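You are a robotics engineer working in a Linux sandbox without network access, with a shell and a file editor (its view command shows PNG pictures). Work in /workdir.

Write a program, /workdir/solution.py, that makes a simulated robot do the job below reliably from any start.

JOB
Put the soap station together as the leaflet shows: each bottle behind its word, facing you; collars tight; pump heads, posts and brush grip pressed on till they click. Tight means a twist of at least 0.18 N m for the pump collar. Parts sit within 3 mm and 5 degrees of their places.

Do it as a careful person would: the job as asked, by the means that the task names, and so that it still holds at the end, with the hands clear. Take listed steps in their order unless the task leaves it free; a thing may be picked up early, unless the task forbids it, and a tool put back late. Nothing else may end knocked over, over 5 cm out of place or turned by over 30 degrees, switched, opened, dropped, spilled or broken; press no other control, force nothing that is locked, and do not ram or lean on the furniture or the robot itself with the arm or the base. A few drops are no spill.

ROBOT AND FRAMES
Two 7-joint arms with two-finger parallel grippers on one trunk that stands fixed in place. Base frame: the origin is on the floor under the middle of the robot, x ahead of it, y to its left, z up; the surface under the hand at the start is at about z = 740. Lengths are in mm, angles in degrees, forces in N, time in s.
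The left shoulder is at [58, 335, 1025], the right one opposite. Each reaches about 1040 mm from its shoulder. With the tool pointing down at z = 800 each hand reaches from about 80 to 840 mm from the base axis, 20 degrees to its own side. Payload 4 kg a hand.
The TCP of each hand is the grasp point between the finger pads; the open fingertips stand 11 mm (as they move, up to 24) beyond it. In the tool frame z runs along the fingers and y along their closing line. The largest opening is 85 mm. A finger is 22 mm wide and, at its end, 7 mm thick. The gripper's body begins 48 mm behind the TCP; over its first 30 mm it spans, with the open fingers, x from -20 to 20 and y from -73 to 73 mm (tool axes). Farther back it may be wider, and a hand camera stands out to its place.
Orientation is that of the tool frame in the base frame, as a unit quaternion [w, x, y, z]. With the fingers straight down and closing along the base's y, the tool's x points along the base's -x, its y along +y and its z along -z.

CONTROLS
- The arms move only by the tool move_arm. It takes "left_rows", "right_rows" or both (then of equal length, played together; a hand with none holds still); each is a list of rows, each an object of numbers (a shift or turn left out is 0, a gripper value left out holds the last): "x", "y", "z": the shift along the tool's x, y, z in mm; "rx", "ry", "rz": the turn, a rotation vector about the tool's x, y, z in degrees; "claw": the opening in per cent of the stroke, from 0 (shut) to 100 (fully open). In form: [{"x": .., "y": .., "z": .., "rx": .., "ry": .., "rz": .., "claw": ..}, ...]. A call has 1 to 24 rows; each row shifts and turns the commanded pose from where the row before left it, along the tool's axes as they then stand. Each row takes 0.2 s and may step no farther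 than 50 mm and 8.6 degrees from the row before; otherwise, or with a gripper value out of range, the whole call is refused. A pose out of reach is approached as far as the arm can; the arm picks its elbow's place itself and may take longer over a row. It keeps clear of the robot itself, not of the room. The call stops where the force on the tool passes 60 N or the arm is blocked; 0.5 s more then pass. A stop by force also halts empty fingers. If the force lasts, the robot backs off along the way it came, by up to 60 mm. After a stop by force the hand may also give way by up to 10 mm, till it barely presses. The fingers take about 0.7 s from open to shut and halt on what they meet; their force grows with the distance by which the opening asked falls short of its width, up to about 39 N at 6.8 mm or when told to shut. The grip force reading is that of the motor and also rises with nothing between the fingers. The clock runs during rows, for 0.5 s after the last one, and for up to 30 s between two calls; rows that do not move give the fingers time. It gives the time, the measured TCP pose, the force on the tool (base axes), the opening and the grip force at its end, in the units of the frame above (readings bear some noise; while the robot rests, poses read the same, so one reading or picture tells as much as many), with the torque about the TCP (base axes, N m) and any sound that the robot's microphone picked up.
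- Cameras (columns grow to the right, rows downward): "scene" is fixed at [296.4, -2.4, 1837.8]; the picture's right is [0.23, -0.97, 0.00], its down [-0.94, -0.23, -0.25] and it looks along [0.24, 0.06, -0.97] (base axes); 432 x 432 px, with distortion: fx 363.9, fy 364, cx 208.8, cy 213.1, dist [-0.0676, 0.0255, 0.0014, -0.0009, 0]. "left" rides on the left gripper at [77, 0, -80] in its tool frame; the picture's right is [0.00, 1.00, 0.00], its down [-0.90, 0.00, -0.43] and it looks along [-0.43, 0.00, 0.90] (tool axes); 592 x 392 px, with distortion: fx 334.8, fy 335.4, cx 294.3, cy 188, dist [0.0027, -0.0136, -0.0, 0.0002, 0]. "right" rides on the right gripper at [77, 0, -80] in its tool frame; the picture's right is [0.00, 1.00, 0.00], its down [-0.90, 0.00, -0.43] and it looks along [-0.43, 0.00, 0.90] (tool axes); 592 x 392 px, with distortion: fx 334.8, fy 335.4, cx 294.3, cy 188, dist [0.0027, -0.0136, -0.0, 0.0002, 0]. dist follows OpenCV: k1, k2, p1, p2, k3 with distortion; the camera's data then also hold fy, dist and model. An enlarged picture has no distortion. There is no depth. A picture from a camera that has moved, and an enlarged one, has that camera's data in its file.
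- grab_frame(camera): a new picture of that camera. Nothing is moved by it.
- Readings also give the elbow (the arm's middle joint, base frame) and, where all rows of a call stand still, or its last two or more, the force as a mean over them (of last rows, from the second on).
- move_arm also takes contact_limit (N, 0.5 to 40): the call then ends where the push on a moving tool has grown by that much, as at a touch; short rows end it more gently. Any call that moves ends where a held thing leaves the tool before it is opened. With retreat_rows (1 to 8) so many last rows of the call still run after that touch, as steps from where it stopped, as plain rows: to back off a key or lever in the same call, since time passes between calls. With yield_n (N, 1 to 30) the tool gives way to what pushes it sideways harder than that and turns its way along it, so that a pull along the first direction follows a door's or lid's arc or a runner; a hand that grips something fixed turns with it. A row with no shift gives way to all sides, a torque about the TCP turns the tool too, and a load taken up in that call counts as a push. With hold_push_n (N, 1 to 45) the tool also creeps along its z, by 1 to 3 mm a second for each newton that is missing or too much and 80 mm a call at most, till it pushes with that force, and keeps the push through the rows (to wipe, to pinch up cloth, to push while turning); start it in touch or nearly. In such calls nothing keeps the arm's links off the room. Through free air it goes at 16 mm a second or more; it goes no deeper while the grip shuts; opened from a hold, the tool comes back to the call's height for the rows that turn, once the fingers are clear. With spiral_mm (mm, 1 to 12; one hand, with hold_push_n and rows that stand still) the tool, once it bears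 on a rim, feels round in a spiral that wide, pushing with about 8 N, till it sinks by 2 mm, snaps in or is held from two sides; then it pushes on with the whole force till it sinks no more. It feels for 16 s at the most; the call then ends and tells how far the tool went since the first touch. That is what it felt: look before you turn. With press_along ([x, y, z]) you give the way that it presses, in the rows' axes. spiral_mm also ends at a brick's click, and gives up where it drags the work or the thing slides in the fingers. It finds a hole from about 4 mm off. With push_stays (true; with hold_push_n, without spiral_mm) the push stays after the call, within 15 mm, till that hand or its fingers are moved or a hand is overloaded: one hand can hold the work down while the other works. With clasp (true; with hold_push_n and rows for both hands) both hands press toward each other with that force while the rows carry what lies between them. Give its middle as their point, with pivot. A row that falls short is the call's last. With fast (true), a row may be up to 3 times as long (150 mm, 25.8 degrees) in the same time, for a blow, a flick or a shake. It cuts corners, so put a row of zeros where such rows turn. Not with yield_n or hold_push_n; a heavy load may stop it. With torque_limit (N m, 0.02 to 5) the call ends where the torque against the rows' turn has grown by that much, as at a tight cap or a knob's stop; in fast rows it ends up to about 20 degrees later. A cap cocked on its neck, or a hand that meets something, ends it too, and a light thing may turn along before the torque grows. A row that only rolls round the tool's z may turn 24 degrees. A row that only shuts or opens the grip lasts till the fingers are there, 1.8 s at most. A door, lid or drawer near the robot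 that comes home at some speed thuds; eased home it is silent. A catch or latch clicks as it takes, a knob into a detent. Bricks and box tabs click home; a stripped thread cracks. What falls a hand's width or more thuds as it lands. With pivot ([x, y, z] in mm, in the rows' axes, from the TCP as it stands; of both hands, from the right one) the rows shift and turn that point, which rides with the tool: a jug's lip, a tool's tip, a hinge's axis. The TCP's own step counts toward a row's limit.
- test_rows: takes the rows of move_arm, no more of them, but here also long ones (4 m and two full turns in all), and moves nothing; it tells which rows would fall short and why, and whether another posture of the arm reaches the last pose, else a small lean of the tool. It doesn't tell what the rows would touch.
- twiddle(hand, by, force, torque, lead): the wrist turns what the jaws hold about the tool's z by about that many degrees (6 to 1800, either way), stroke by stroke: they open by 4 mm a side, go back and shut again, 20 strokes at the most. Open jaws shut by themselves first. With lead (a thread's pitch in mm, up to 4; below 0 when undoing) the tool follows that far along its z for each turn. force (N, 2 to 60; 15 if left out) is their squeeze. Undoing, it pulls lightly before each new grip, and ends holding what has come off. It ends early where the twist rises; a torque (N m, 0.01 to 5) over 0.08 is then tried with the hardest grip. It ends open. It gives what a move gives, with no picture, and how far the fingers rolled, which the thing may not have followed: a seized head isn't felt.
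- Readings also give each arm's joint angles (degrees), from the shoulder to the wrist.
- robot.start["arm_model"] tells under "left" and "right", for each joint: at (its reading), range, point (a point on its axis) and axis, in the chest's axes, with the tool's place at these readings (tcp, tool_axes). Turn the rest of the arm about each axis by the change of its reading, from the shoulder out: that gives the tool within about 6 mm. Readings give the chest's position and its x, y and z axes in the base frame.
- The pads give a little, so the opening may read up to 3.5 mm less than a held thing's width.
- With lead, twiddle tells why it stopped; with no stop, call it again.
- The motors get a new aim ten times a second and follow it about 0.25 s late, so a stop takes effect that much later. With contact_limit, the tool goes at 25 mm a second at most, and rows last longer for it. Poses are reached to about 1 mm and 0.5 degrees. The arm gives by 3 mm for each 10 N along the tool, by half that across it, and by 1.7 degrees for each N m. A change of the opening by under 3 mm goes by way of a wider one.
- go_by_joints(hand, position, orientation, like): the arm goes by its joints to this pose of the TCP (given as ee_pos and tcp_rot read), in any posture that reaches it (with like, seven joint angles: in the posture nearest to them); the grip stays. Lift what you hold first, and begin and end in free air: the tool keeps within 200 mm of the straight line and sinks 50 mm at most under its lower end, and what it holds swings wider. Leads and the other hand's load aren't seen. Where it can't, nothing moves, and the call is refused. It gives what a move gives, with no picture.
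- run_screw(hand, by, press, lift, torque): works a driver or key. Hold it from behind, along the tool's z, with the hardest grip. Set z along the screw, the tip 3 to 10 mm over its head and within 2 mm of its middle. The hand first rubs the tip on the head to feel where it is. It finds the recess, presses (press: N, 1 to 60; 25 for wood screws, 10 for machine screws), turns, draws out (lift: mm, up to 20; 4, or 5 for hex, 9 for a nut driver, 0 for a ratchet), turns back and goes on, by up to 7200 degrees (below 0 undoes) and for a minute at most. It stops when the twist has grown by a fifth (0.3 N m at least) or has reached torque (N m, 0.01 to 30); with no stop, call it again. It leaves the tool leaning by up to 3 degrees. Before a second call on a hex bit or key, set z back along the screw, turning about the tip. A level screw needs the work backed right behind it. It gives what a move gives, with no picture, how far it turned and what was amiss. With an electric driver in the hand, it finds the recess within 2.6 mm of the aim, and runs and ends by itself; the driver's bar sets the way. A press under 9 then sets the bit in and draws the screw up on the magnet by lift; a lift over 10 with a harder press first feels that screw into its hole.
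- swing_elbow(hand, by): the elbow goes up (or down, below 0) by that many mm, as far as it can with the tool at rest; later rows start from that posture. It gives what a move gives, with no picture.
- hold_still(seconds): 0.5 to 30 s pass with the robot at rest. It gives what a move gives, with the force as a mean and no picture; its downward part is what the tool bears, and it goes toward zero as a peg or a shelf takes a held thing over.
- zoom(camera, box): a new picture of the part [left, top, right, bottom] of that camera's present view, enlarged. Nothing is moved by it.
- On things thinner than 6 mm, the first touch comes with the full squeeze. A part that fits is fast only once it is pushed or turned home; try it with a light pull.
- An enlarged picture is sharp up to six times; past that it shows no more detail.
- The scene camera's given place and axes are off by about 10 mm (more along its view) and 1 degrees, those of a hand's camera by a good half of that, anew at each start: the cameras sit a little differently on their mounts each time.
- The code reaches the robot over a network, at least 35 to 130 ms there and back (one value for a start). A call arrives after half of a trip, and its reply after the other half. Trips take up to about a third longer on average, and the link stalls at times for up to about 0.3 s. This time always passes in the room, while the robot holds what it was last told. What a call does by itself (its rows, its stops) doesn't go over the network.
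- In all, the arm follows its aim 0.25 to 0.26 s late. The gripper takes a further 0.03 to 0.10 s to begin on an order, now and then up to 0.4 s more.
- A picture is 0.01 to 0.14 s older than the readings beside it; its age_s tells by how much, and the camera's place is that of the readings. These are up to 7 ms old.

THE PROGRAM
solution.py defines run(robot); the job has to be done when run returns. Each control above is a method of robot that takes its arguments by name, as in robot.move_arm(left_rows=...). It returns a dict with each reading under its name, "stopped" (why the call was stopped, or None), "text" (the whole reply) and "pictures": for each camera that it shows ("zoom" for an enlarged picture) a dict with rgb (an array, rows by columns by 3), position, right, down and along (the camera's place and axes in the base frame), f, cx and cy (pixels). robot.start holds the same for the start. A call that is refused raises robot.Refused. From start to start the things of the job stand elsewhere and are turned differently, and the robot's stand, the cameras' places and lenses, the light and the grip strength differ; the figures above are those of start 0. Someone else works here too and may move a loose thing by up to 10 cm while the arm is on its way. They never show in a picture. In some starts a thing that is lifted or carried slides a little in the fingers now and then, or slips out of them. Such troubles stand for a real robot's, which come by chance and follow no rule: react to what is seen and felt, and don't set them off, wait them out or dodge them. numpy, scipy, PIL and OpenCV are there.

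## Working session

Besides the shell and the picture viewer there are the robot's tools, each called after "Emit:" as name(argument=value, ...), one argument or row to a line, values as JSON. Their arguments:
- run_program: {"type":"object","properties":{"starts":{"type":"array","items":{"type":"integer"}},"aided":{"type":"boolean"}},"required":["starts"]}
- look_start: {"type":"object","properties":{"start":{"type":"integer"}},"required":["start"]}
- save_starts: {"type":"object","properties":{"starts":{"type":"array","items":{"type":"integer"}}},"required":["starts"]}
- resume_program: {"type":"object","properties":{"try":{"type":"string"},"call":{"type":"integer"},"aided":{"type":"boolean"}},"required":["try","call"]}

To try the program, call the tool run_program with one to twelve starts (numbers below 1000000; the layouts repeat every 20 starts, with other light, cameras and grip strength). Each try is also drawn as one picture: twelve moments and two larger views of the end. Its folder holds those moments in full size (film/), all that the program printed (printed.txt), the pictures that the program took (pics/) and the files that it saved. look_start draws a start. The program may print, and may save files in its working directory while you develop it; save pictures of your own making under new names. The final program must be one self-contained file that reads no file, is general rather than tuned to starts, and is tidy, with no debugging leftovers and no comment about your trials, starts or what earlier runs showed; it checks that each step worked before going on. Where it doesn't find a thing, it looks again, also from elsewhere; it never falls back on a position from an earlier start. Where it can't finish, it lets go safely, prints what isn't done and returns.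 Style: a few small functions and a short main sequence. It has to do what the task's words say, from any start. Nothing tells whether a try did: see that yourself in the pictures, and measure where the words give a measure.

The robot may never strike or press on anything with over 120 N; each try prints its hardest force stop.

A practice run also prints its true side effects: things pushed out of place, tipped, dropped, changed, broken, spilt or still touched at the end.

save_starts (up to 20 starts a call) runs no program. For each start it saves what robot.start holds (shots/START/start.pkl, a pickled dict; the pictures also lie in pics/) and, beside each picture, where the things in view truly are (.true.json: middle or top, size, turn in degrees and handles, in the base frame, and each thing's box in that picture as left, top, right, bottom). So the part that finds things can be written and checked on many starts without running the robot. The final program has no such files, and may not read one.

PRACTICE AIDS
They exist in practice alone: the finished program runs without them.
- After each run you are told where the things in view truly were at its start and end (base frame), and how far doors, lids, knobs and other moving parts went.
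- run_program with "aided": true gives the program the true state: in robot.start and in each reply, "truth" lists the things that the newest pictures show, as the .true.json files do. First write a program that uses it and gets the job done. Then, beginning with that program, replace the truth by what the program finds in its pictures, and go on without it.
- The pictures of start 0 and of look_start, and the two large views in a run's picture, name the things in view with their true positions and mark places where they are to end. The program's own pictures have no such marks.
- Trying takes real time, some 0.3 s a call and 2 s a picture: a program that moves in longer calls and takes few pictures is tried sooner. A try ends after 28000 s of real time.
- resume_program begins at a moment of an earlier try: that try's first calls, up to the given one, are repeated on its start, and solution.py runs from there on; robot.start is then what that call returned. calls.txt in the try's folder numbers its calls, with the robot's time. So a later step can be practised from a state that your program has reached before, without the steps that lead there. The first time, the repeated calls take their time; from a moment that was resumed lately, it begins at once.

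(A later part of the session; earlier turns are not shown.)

View /tmp/m.png

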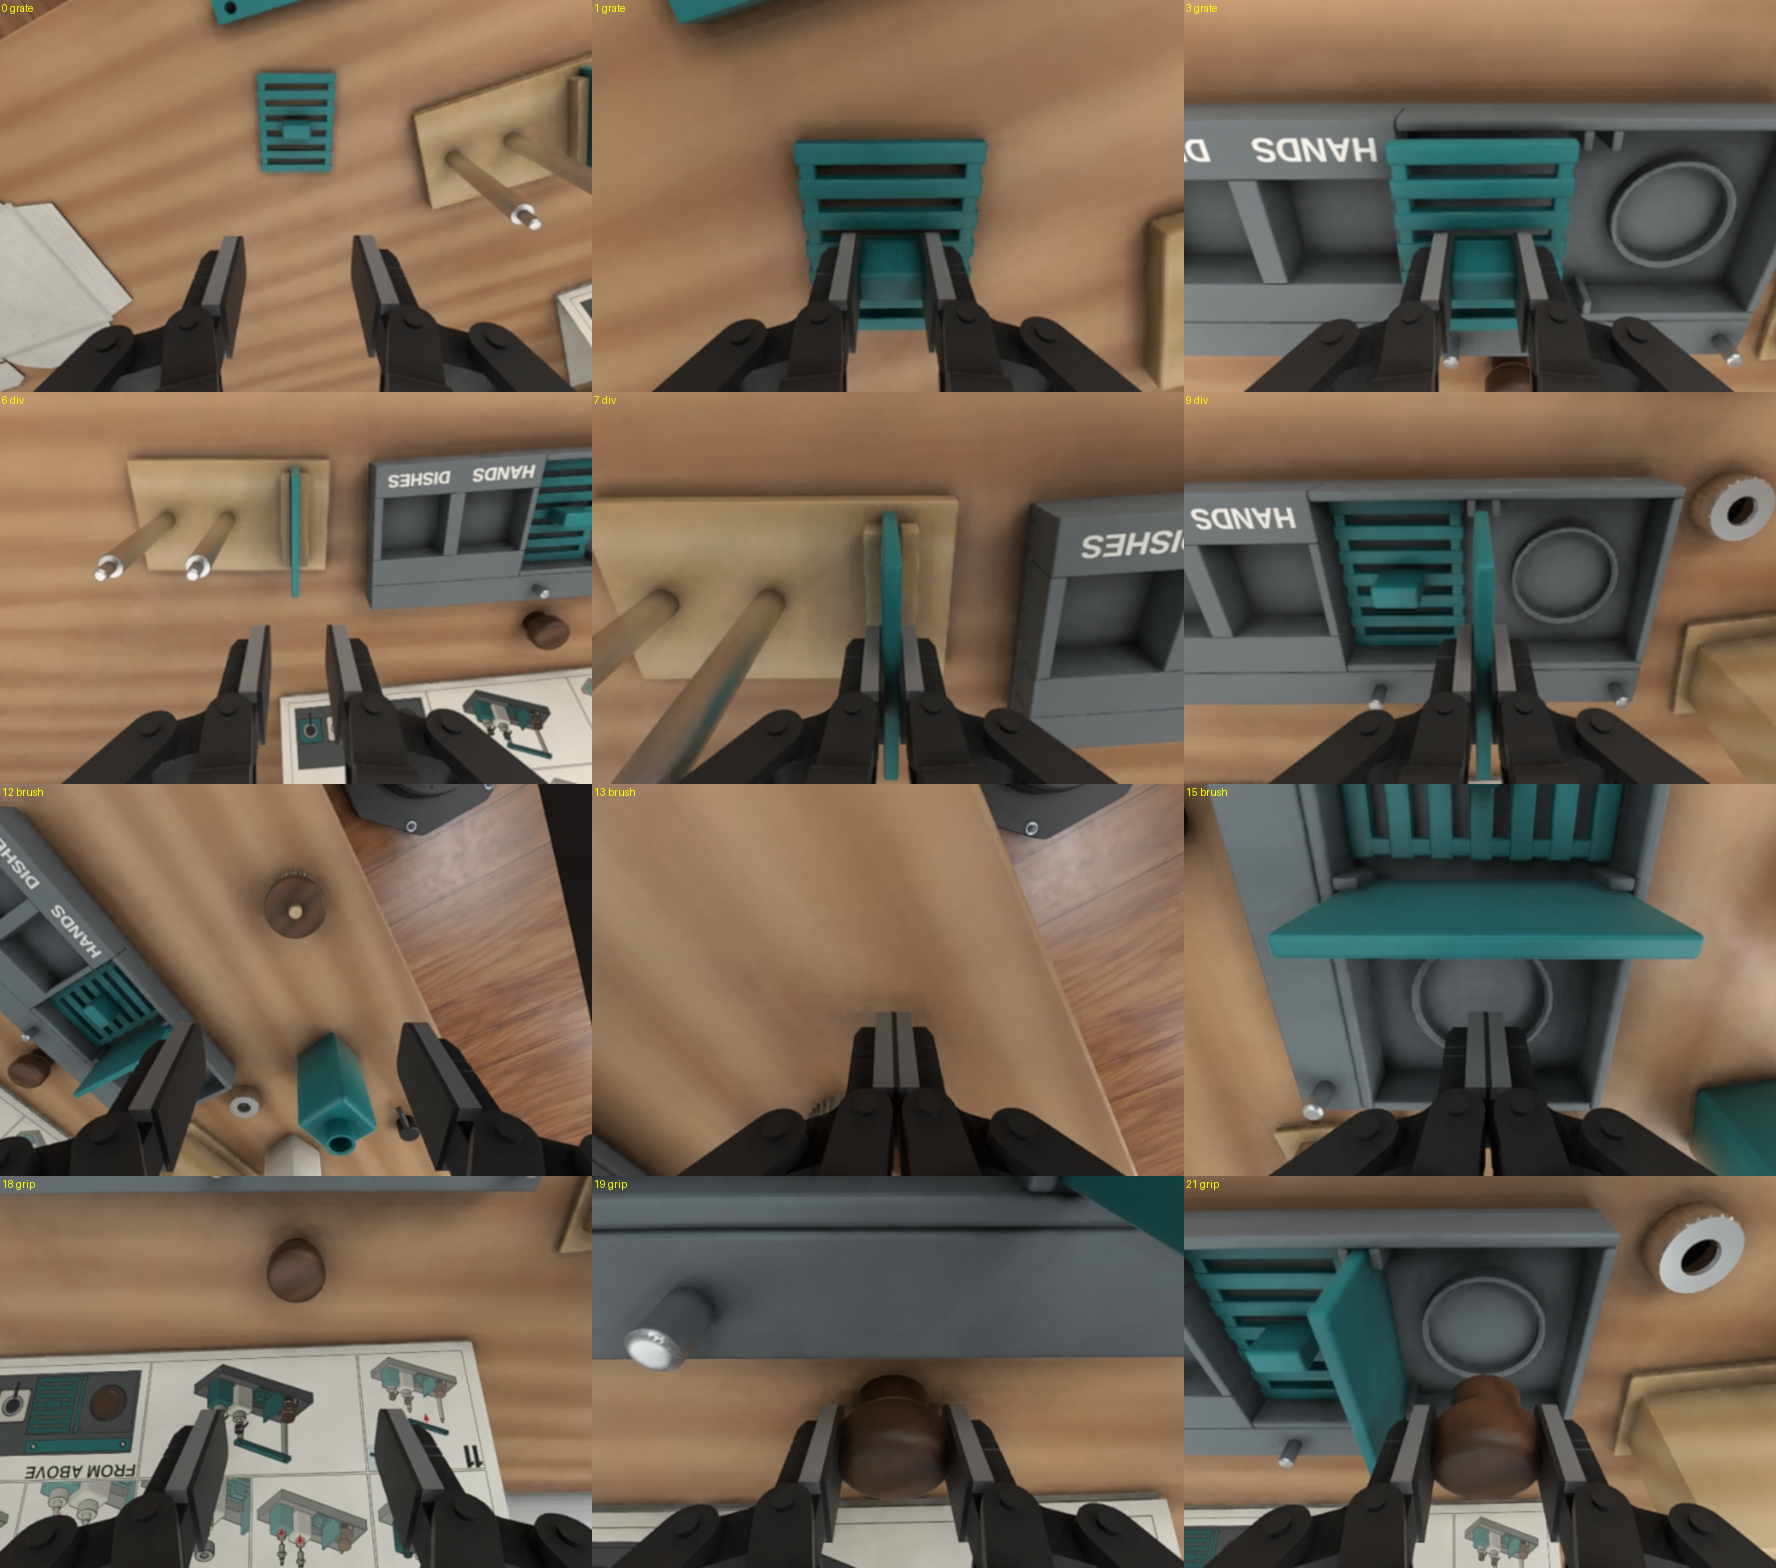

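View /tmp/m2.png

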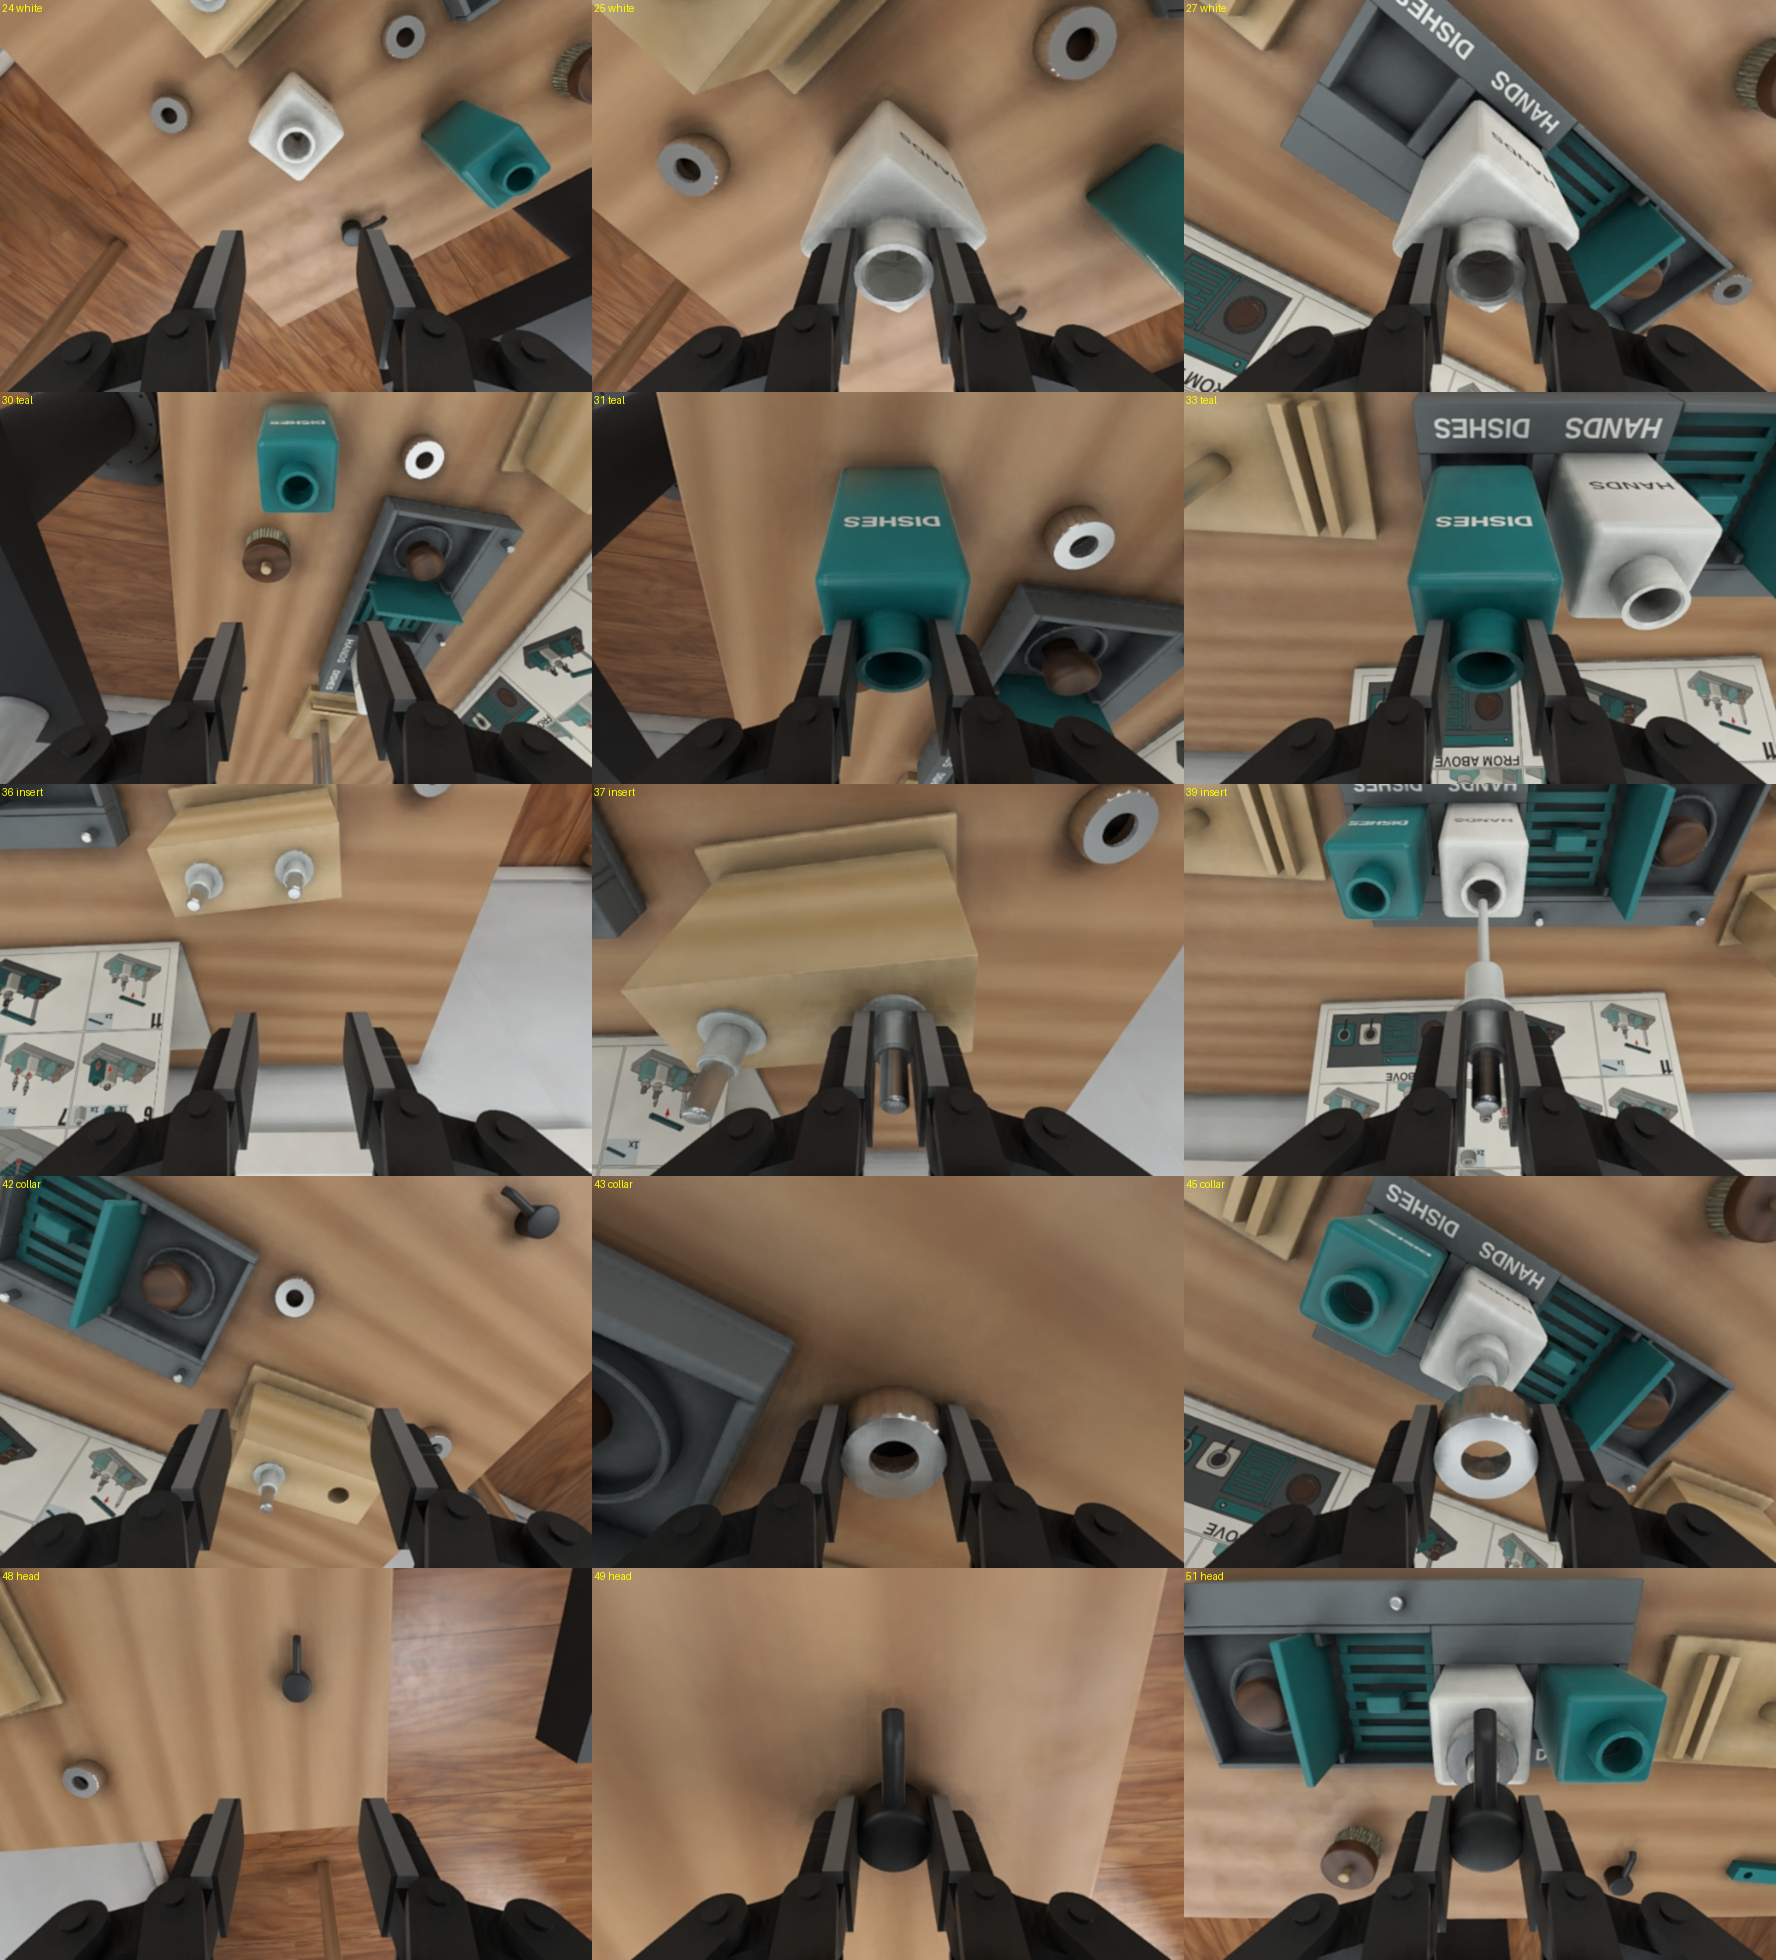

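```bash
cd /workdir
python - <<'E'
import pickle,numpy as np
from scipy.spatial.transform import Rotation as Rot
np.set_printoptions(precision=1,suppress=True,linewidth=200)
for k in range(20):
    s=pickle.load(open(f'shots/{k}/start.pkl','rb')); o=[]
    for side in('left','right'):
        c=s['pictures'][side]; q=s[side+'_tcp_rot']; R=Rot.from_quat([*q[1:],q[0]]).as_matrix()
        o.append(f"{R.T@(c['position']-np.array(s[side+'_ee_pos']))} {np.degrees(np.arcsin(-(R.T@c['along'])[0])):.1f} f{c['f']:.0f} {c['rgb'].shape[:2]} k{c['dist'][0]:.2f} {np.array(s[side+'_ee_pos']).round().astype(int)} j{np.array(s[side+'_joint angles']).round().astype(int)[[2,6]]}")
    print(k,' | '.join(o))
E
grep -ih leaflet runs/009*/*.txt runs/008*/*.txt | head -5; ls runs/009_start20; python -c "
import pickle
S=pickle.load(open('/workdir/runs/009_start20/snaps.pkl','rb'))
print({t['name'] for s in S for t in s['truth']})"
```

```text
0 [ 77.   -1.  -80.5] 25.4 f335 (392, 592) k0.00 [ 474  266 1011] j[-39 158] | [ 76.3   0.5 -80.5] 25.4 f335 (392, 592) k0.00 [ 510 -188 1012] j[-50 141]
1 [ 77.8  -0.7 -80.6] 25.4 f335 (392, 592) k0.00 [ 504  203 1003] j[-52 142] | [ 76.3  -0.1 -80.3] 25.4 f335 (392, 592) k0.00 [ 517 -167 1013] j[-42 143]
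2 [ 77.6   0.1 -80.5] 25.6 f335 (392, 592) k0.00 [ 376   12 1029] j[  8 138] | [ 76.5  -0.7 -80.6] 25.6 f335 (392, 592) k0.00 [ 475 -477 1079] j[  54 -143]
3 [ 77.4  -0.6 -80.6] 25.4 f335 (392, 592) k0.00 [ 419  346 1068] j[-92 146] | [ 76.1  -0.2 -80.6] 25.5 f335 (392, 592) k0.00 [ 375  -33 1022] j[ -6 135]
4 [ 77.9  -0.5 -80.7] 25.4 f335 (392, 592) k0.00 [ 538   74 1057] j[-26 142] | [ 75.5  -0.5 -80.8] 25.5 f335 (392, 592) k0.00 [ 439 -320 1044] j[-92 137]
5 [ 76.5  -0.6 -80.3] 25.5 f335 (392, 592) k0.00 [ 521  155 1034] j[-40 144] | [ 76.5   0.8 -80.5] 25.5 f335 (392, 592) k0.00 [ 507 -196  994] j[-50 141]
6 [ 77.3  -1.1 -79.9] 25.4 f335 (392, 592) k0.00 [ 499  216 1038] j[-54 145] | [ 74.2   1.  -76.2] 25.4 f335 (392, 592) k0.00 [ 509 -192 1036] j[-46 145]
7 [ 77.7   0.1 -80.3] 25.6 f335 (392, 592) k0.00 [ 538   77 1005] j[-24 142] | [ 76.3  -0.4 -80.8] 25.5 f335 (392, 592) k0.00 [ 512 -362 1022] j[  51 -156]
8 [ 77.1   1.3 -80.5] 25.5 f335 (392, 592) k0.00 [ 514  361 1037] j[  61 -152] | [ 77.8  -0.6 -80.7] 25.4 f335 (392, 592) k0.00 [ 513 -180 1010] j[-47 142]
9 [ 77.7  -0.5 -80.7] 25.5 f335 (392, 592) k0.00 [ 452   87 1078] j[-22 141] | [ 75.9  -0.6 -80.8] 25.5 f335 (392, 592) k0.00 [ 403 -222 1096] j[-74 143]
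10 [ 76.3   1.1 -80.3] 25.4 f335 (392, 592) k0.00 [ 503  206 1016] j[-53 143] | [ 78.    0.2 -81. ] 25.4 f335 (392, 592) k0.00 [ 494 -227 1000] j[-55 143]
11 [ 76.7  -0.9 -80.6] 25.5 f335 (392, 592) k0.00 [ 486  243 1014] j[-27 159] | [ 76.3   0.8 -80.8] 25.4 f335 (392, 592) k0.00 [ 438 -142 1058] j[-40 141]
12 [ 76.5   0.6 -80.4] 25.4 f335 (392, 592) k0.00 [ 448  103 1084] j[-23 143] | [ 77.8   0.1 -80.6] 25.5 f335 (392, 592) k0.00 [ 453 -301 1092] j[-82 145]
13 [ 76.9  -0.5 -80.4] 25.4 f335 (392, 592) k0.00 [ 430  162 1082] j[-31 148] | [ 74.8   0.  -78.2] 25.4 f335 (392, 592) k0.00 [ 485 -245 1048] j[-63 144]
14 [ 77.8   0.2 -80.6] 25.5 f335 (392, 592) k0.00 [ 468  276 1079] j[-51 157] | [ 76.6  -1.  -80.8] 25.5 f335 (392, 592) k0.00 [ 445 -114 1074] j[-26 143]
15 [ 77.    1.  -80.5] 25.5 f335 (392, 592) k0.00 [ 448  103 1054] j[-32 139] | [ 77.8  -0.6 -80.6] 25.6 f335 (392, 592) k0.00 [ 482 -251 1052] j[-74 139]
16 [ 77.9   0.1 -80.5] 25.5 f335 (392, 592) k0.00 [ 483  248 1063] j[-26 161] | [ 76.4  -1.1 -80.6] 25.5 f335 (392, 592) k0.00 [ 450  -94 1029] j[-30 138]
17 [ 76.8   0.6 -80.5] 25.6 f335 (392, 592) k0.00 [ 486  242 1069] j[-46 153] | [ 77.7  -0.8 -80.9] 25.6 f335 (392, 592) k0.00 [ 523 -145 1016] j[-40 142]
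18 [ 77.7   0.3 -80.5] 25.5 f335 (392, 592) k0.00 [ 526  136 1004] j[-36 142] | [ 76.9  -0.5 -80.6] 25.4 f335 (392, 592) k0.00 [ 475 -265 1089] j[-72 144]
19 [ 76.2  -0.  -80.3] 25.5 f335 (392, 592) k0.00 [ 468  277 1096] j[ 81 131] | [ 77.3   0.6 -80.9] 25.5 f335 (392, 592) k0.00 [ 445 -115 1057] j[-34 140]
calls.txt
film
film.png
log.txt
pics
printed.txt
snaps.pkl
solution.py
{'brush grip', 'soap station base', 'pump head', 'pump holder', 'soap station leaflet', 'cloth rail', 'brush head', 'rail post', 'pump insert', 'pump collar', 'white soap bottle', 'sponge grate', 'teal soap bottle', 'sponge divider'}
```

```bash
cd /workdir; python - <<'E'
import pickle,numpy as np,json
np.set_printoptions(precision=2,suppress=True,linewidth=200)
s=pickle.load(open('shots/6/start.pkl','rb')); print(s['text'][:1500]); print(s['arm_model']['right']['tcp'],s['chest position'],s['right_ee_pos'],s['pictures']['right']['position'])
for k in (0,1,13):
    s=pickle.load(open(f'shots/{k}/start.pkl','rb')); print(s['arm_model']['right']['tcp'],s['chest position'],s['right_ee_pos'],s['pictures']['right']['position'])
for n in (20,22,23,29,34,39):
    S=pickle.load(open(f'runs/009_start{n}/snaps.pkl','rb'))
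    seen={}
    for s in S:
        for t in s['truth']:
            if t['name'] in('pump holder','soap station leaflet','soap station base'): seen[t['name']]=t
    for t in seen.values(): print(n,t)
E
```

```text
t: 0.0
left_ee_pos: [498.8, 216.1, 1037.8]
left_tcp_rot: [0.0, 0.0, 1.0, 0.0]
left_force: [-0.2, -0.2, 0.2]
left_ft_torque: [-0.03, 0.02, 0.06]
left_grip_width: 85.2
left_grip_force: 0.1
left_joint angles: [-18.4, 29.3, -53.7, 81.5, 23.5, 80.9, 144.6]
left_elbow: [248.1, 402.1, 1395.2]
right_ee_pos: [508.6, -191.6, 1035.8]
right_tcp_rot: [0.0, 0.0, 1.0, 0.0]
right_force: [-0.6, 0.5, 0.1]
right_ft_torque: [0.0, 0.02, -0.01]
right_grip_width: 85.3
right_grip_force: 0.1
right_joint angles: [-10.9, 29.5, -46.5, 78.6, 21.2, 80.8, 144.8]
right_elbow: [256.9, -377.9, 1392.4]
chest position: [-0.0, -0.1, 1024.8]
chest axes: [[1.0, 0.0, 0.0], [0.0, 1.0, 0.0], [0.0, 0.0, 1.0]]
[508.6, -191.4, 11.0] [-0.0, -0.1, 1024.8] [508.6, -191.6, 1035.8] [ 434.4 -190.6 1112. ]
[510.0, -187.8, -12.7] [-0.1, 0.1, 1024.7] [510.0, -187.6, 1012.2] [ 433.7 -187.1 1092.7]
[517.1, -167.1, -11.6] [-0.1, -0.1, 1024.7] [517.3, -167.1, 1013.2] [ 441.  -167.2 1093.5]
[485.1, -245.3, 22.8] [0.1, 0.0, 1024.7] [485.1, -245.1, 1047.7] [ 410.1 -245.1 1125.8]
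20 {'name': 'soap station base', 'centre': [623.0, 30.0, 764.0], 'size': [304.0, 130.0, 48.0], 'yaw': -90.0, 'tilt': 0, 'foot_top_z': [740.0, 788.0]}
20 {'name': 'pump holder', 'centre': [683.0, 295.0, 788.0], 'size': [136.0, 80.0, 96.0], 'yaw': -83.0, 'tilt': 0, 'foot_top_z': [740.0, 836.0]}
20 {'name': 'soap station leaflet', 'centre': [906.0, -6.0, 873.0], 'size': [420.0, 193.0, 265.0], 'yaw': -88.0, 'tilt': 0, 'foot_top_z': [740.0, 1005.0]}
22 {'name': 'soap station base', 'centre': [523.0, -19.0, 764.0], 'size': [304.0, 130.0, 48.0], 'yaw': -90.0, 'tilt': 0, 'foot_top_z': [740.0, 788.0]}
23 {'name': 'soap station base', 'centre': [549.0, 114.0, 764.0], 'size': [304.0, 130.0, 48.0], 'yaw': 79.0, 'tilt': 0, 'foot_top_z': [740.0, 788.0]}
29 {'name': 'soap station base', 'centre': [475.0, -22.0, 764.0], 'size': [304.0, 130.0, 48.0], 'yaw': 178.0, 'tilt': 0, 'foot_top_z': [740.0, 788.0]}
34 {'name': 'soap station base', 'centre': [535.0, 113.0, 764.0], 'size': [304.0, 130.0, 48.0], 'yaw': -89.0, 'tilt': 0, 'foot_top_z': [740.0, 788.0]}
34 {'name': 'pump holder', 'centre': [505.0, 408.0, 788.0], 'size': [136.0, 80.0, 96.0], 'yaw': -64.0, 'tilt': 0, 'foot_top_z': [740.0, 836.0]}
34 {'name': 'soap station leaflet', 'centre': [751.0, 94.0, 873.0], 'size': [420.0, 193.0, 265.0], 'yaw': -95.0, 'tilt': 0, 'foot_top_z': [740.0, 1005.0]}
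39 {'name': 'soap station base', 'centre': [723.0, 35.0, 764.0], 'size': [304.0, 130.0, 48.0], 'yaw': 90.0, 'tilt': 0, 'foot_top_z': [740.0, 788.0]}
```

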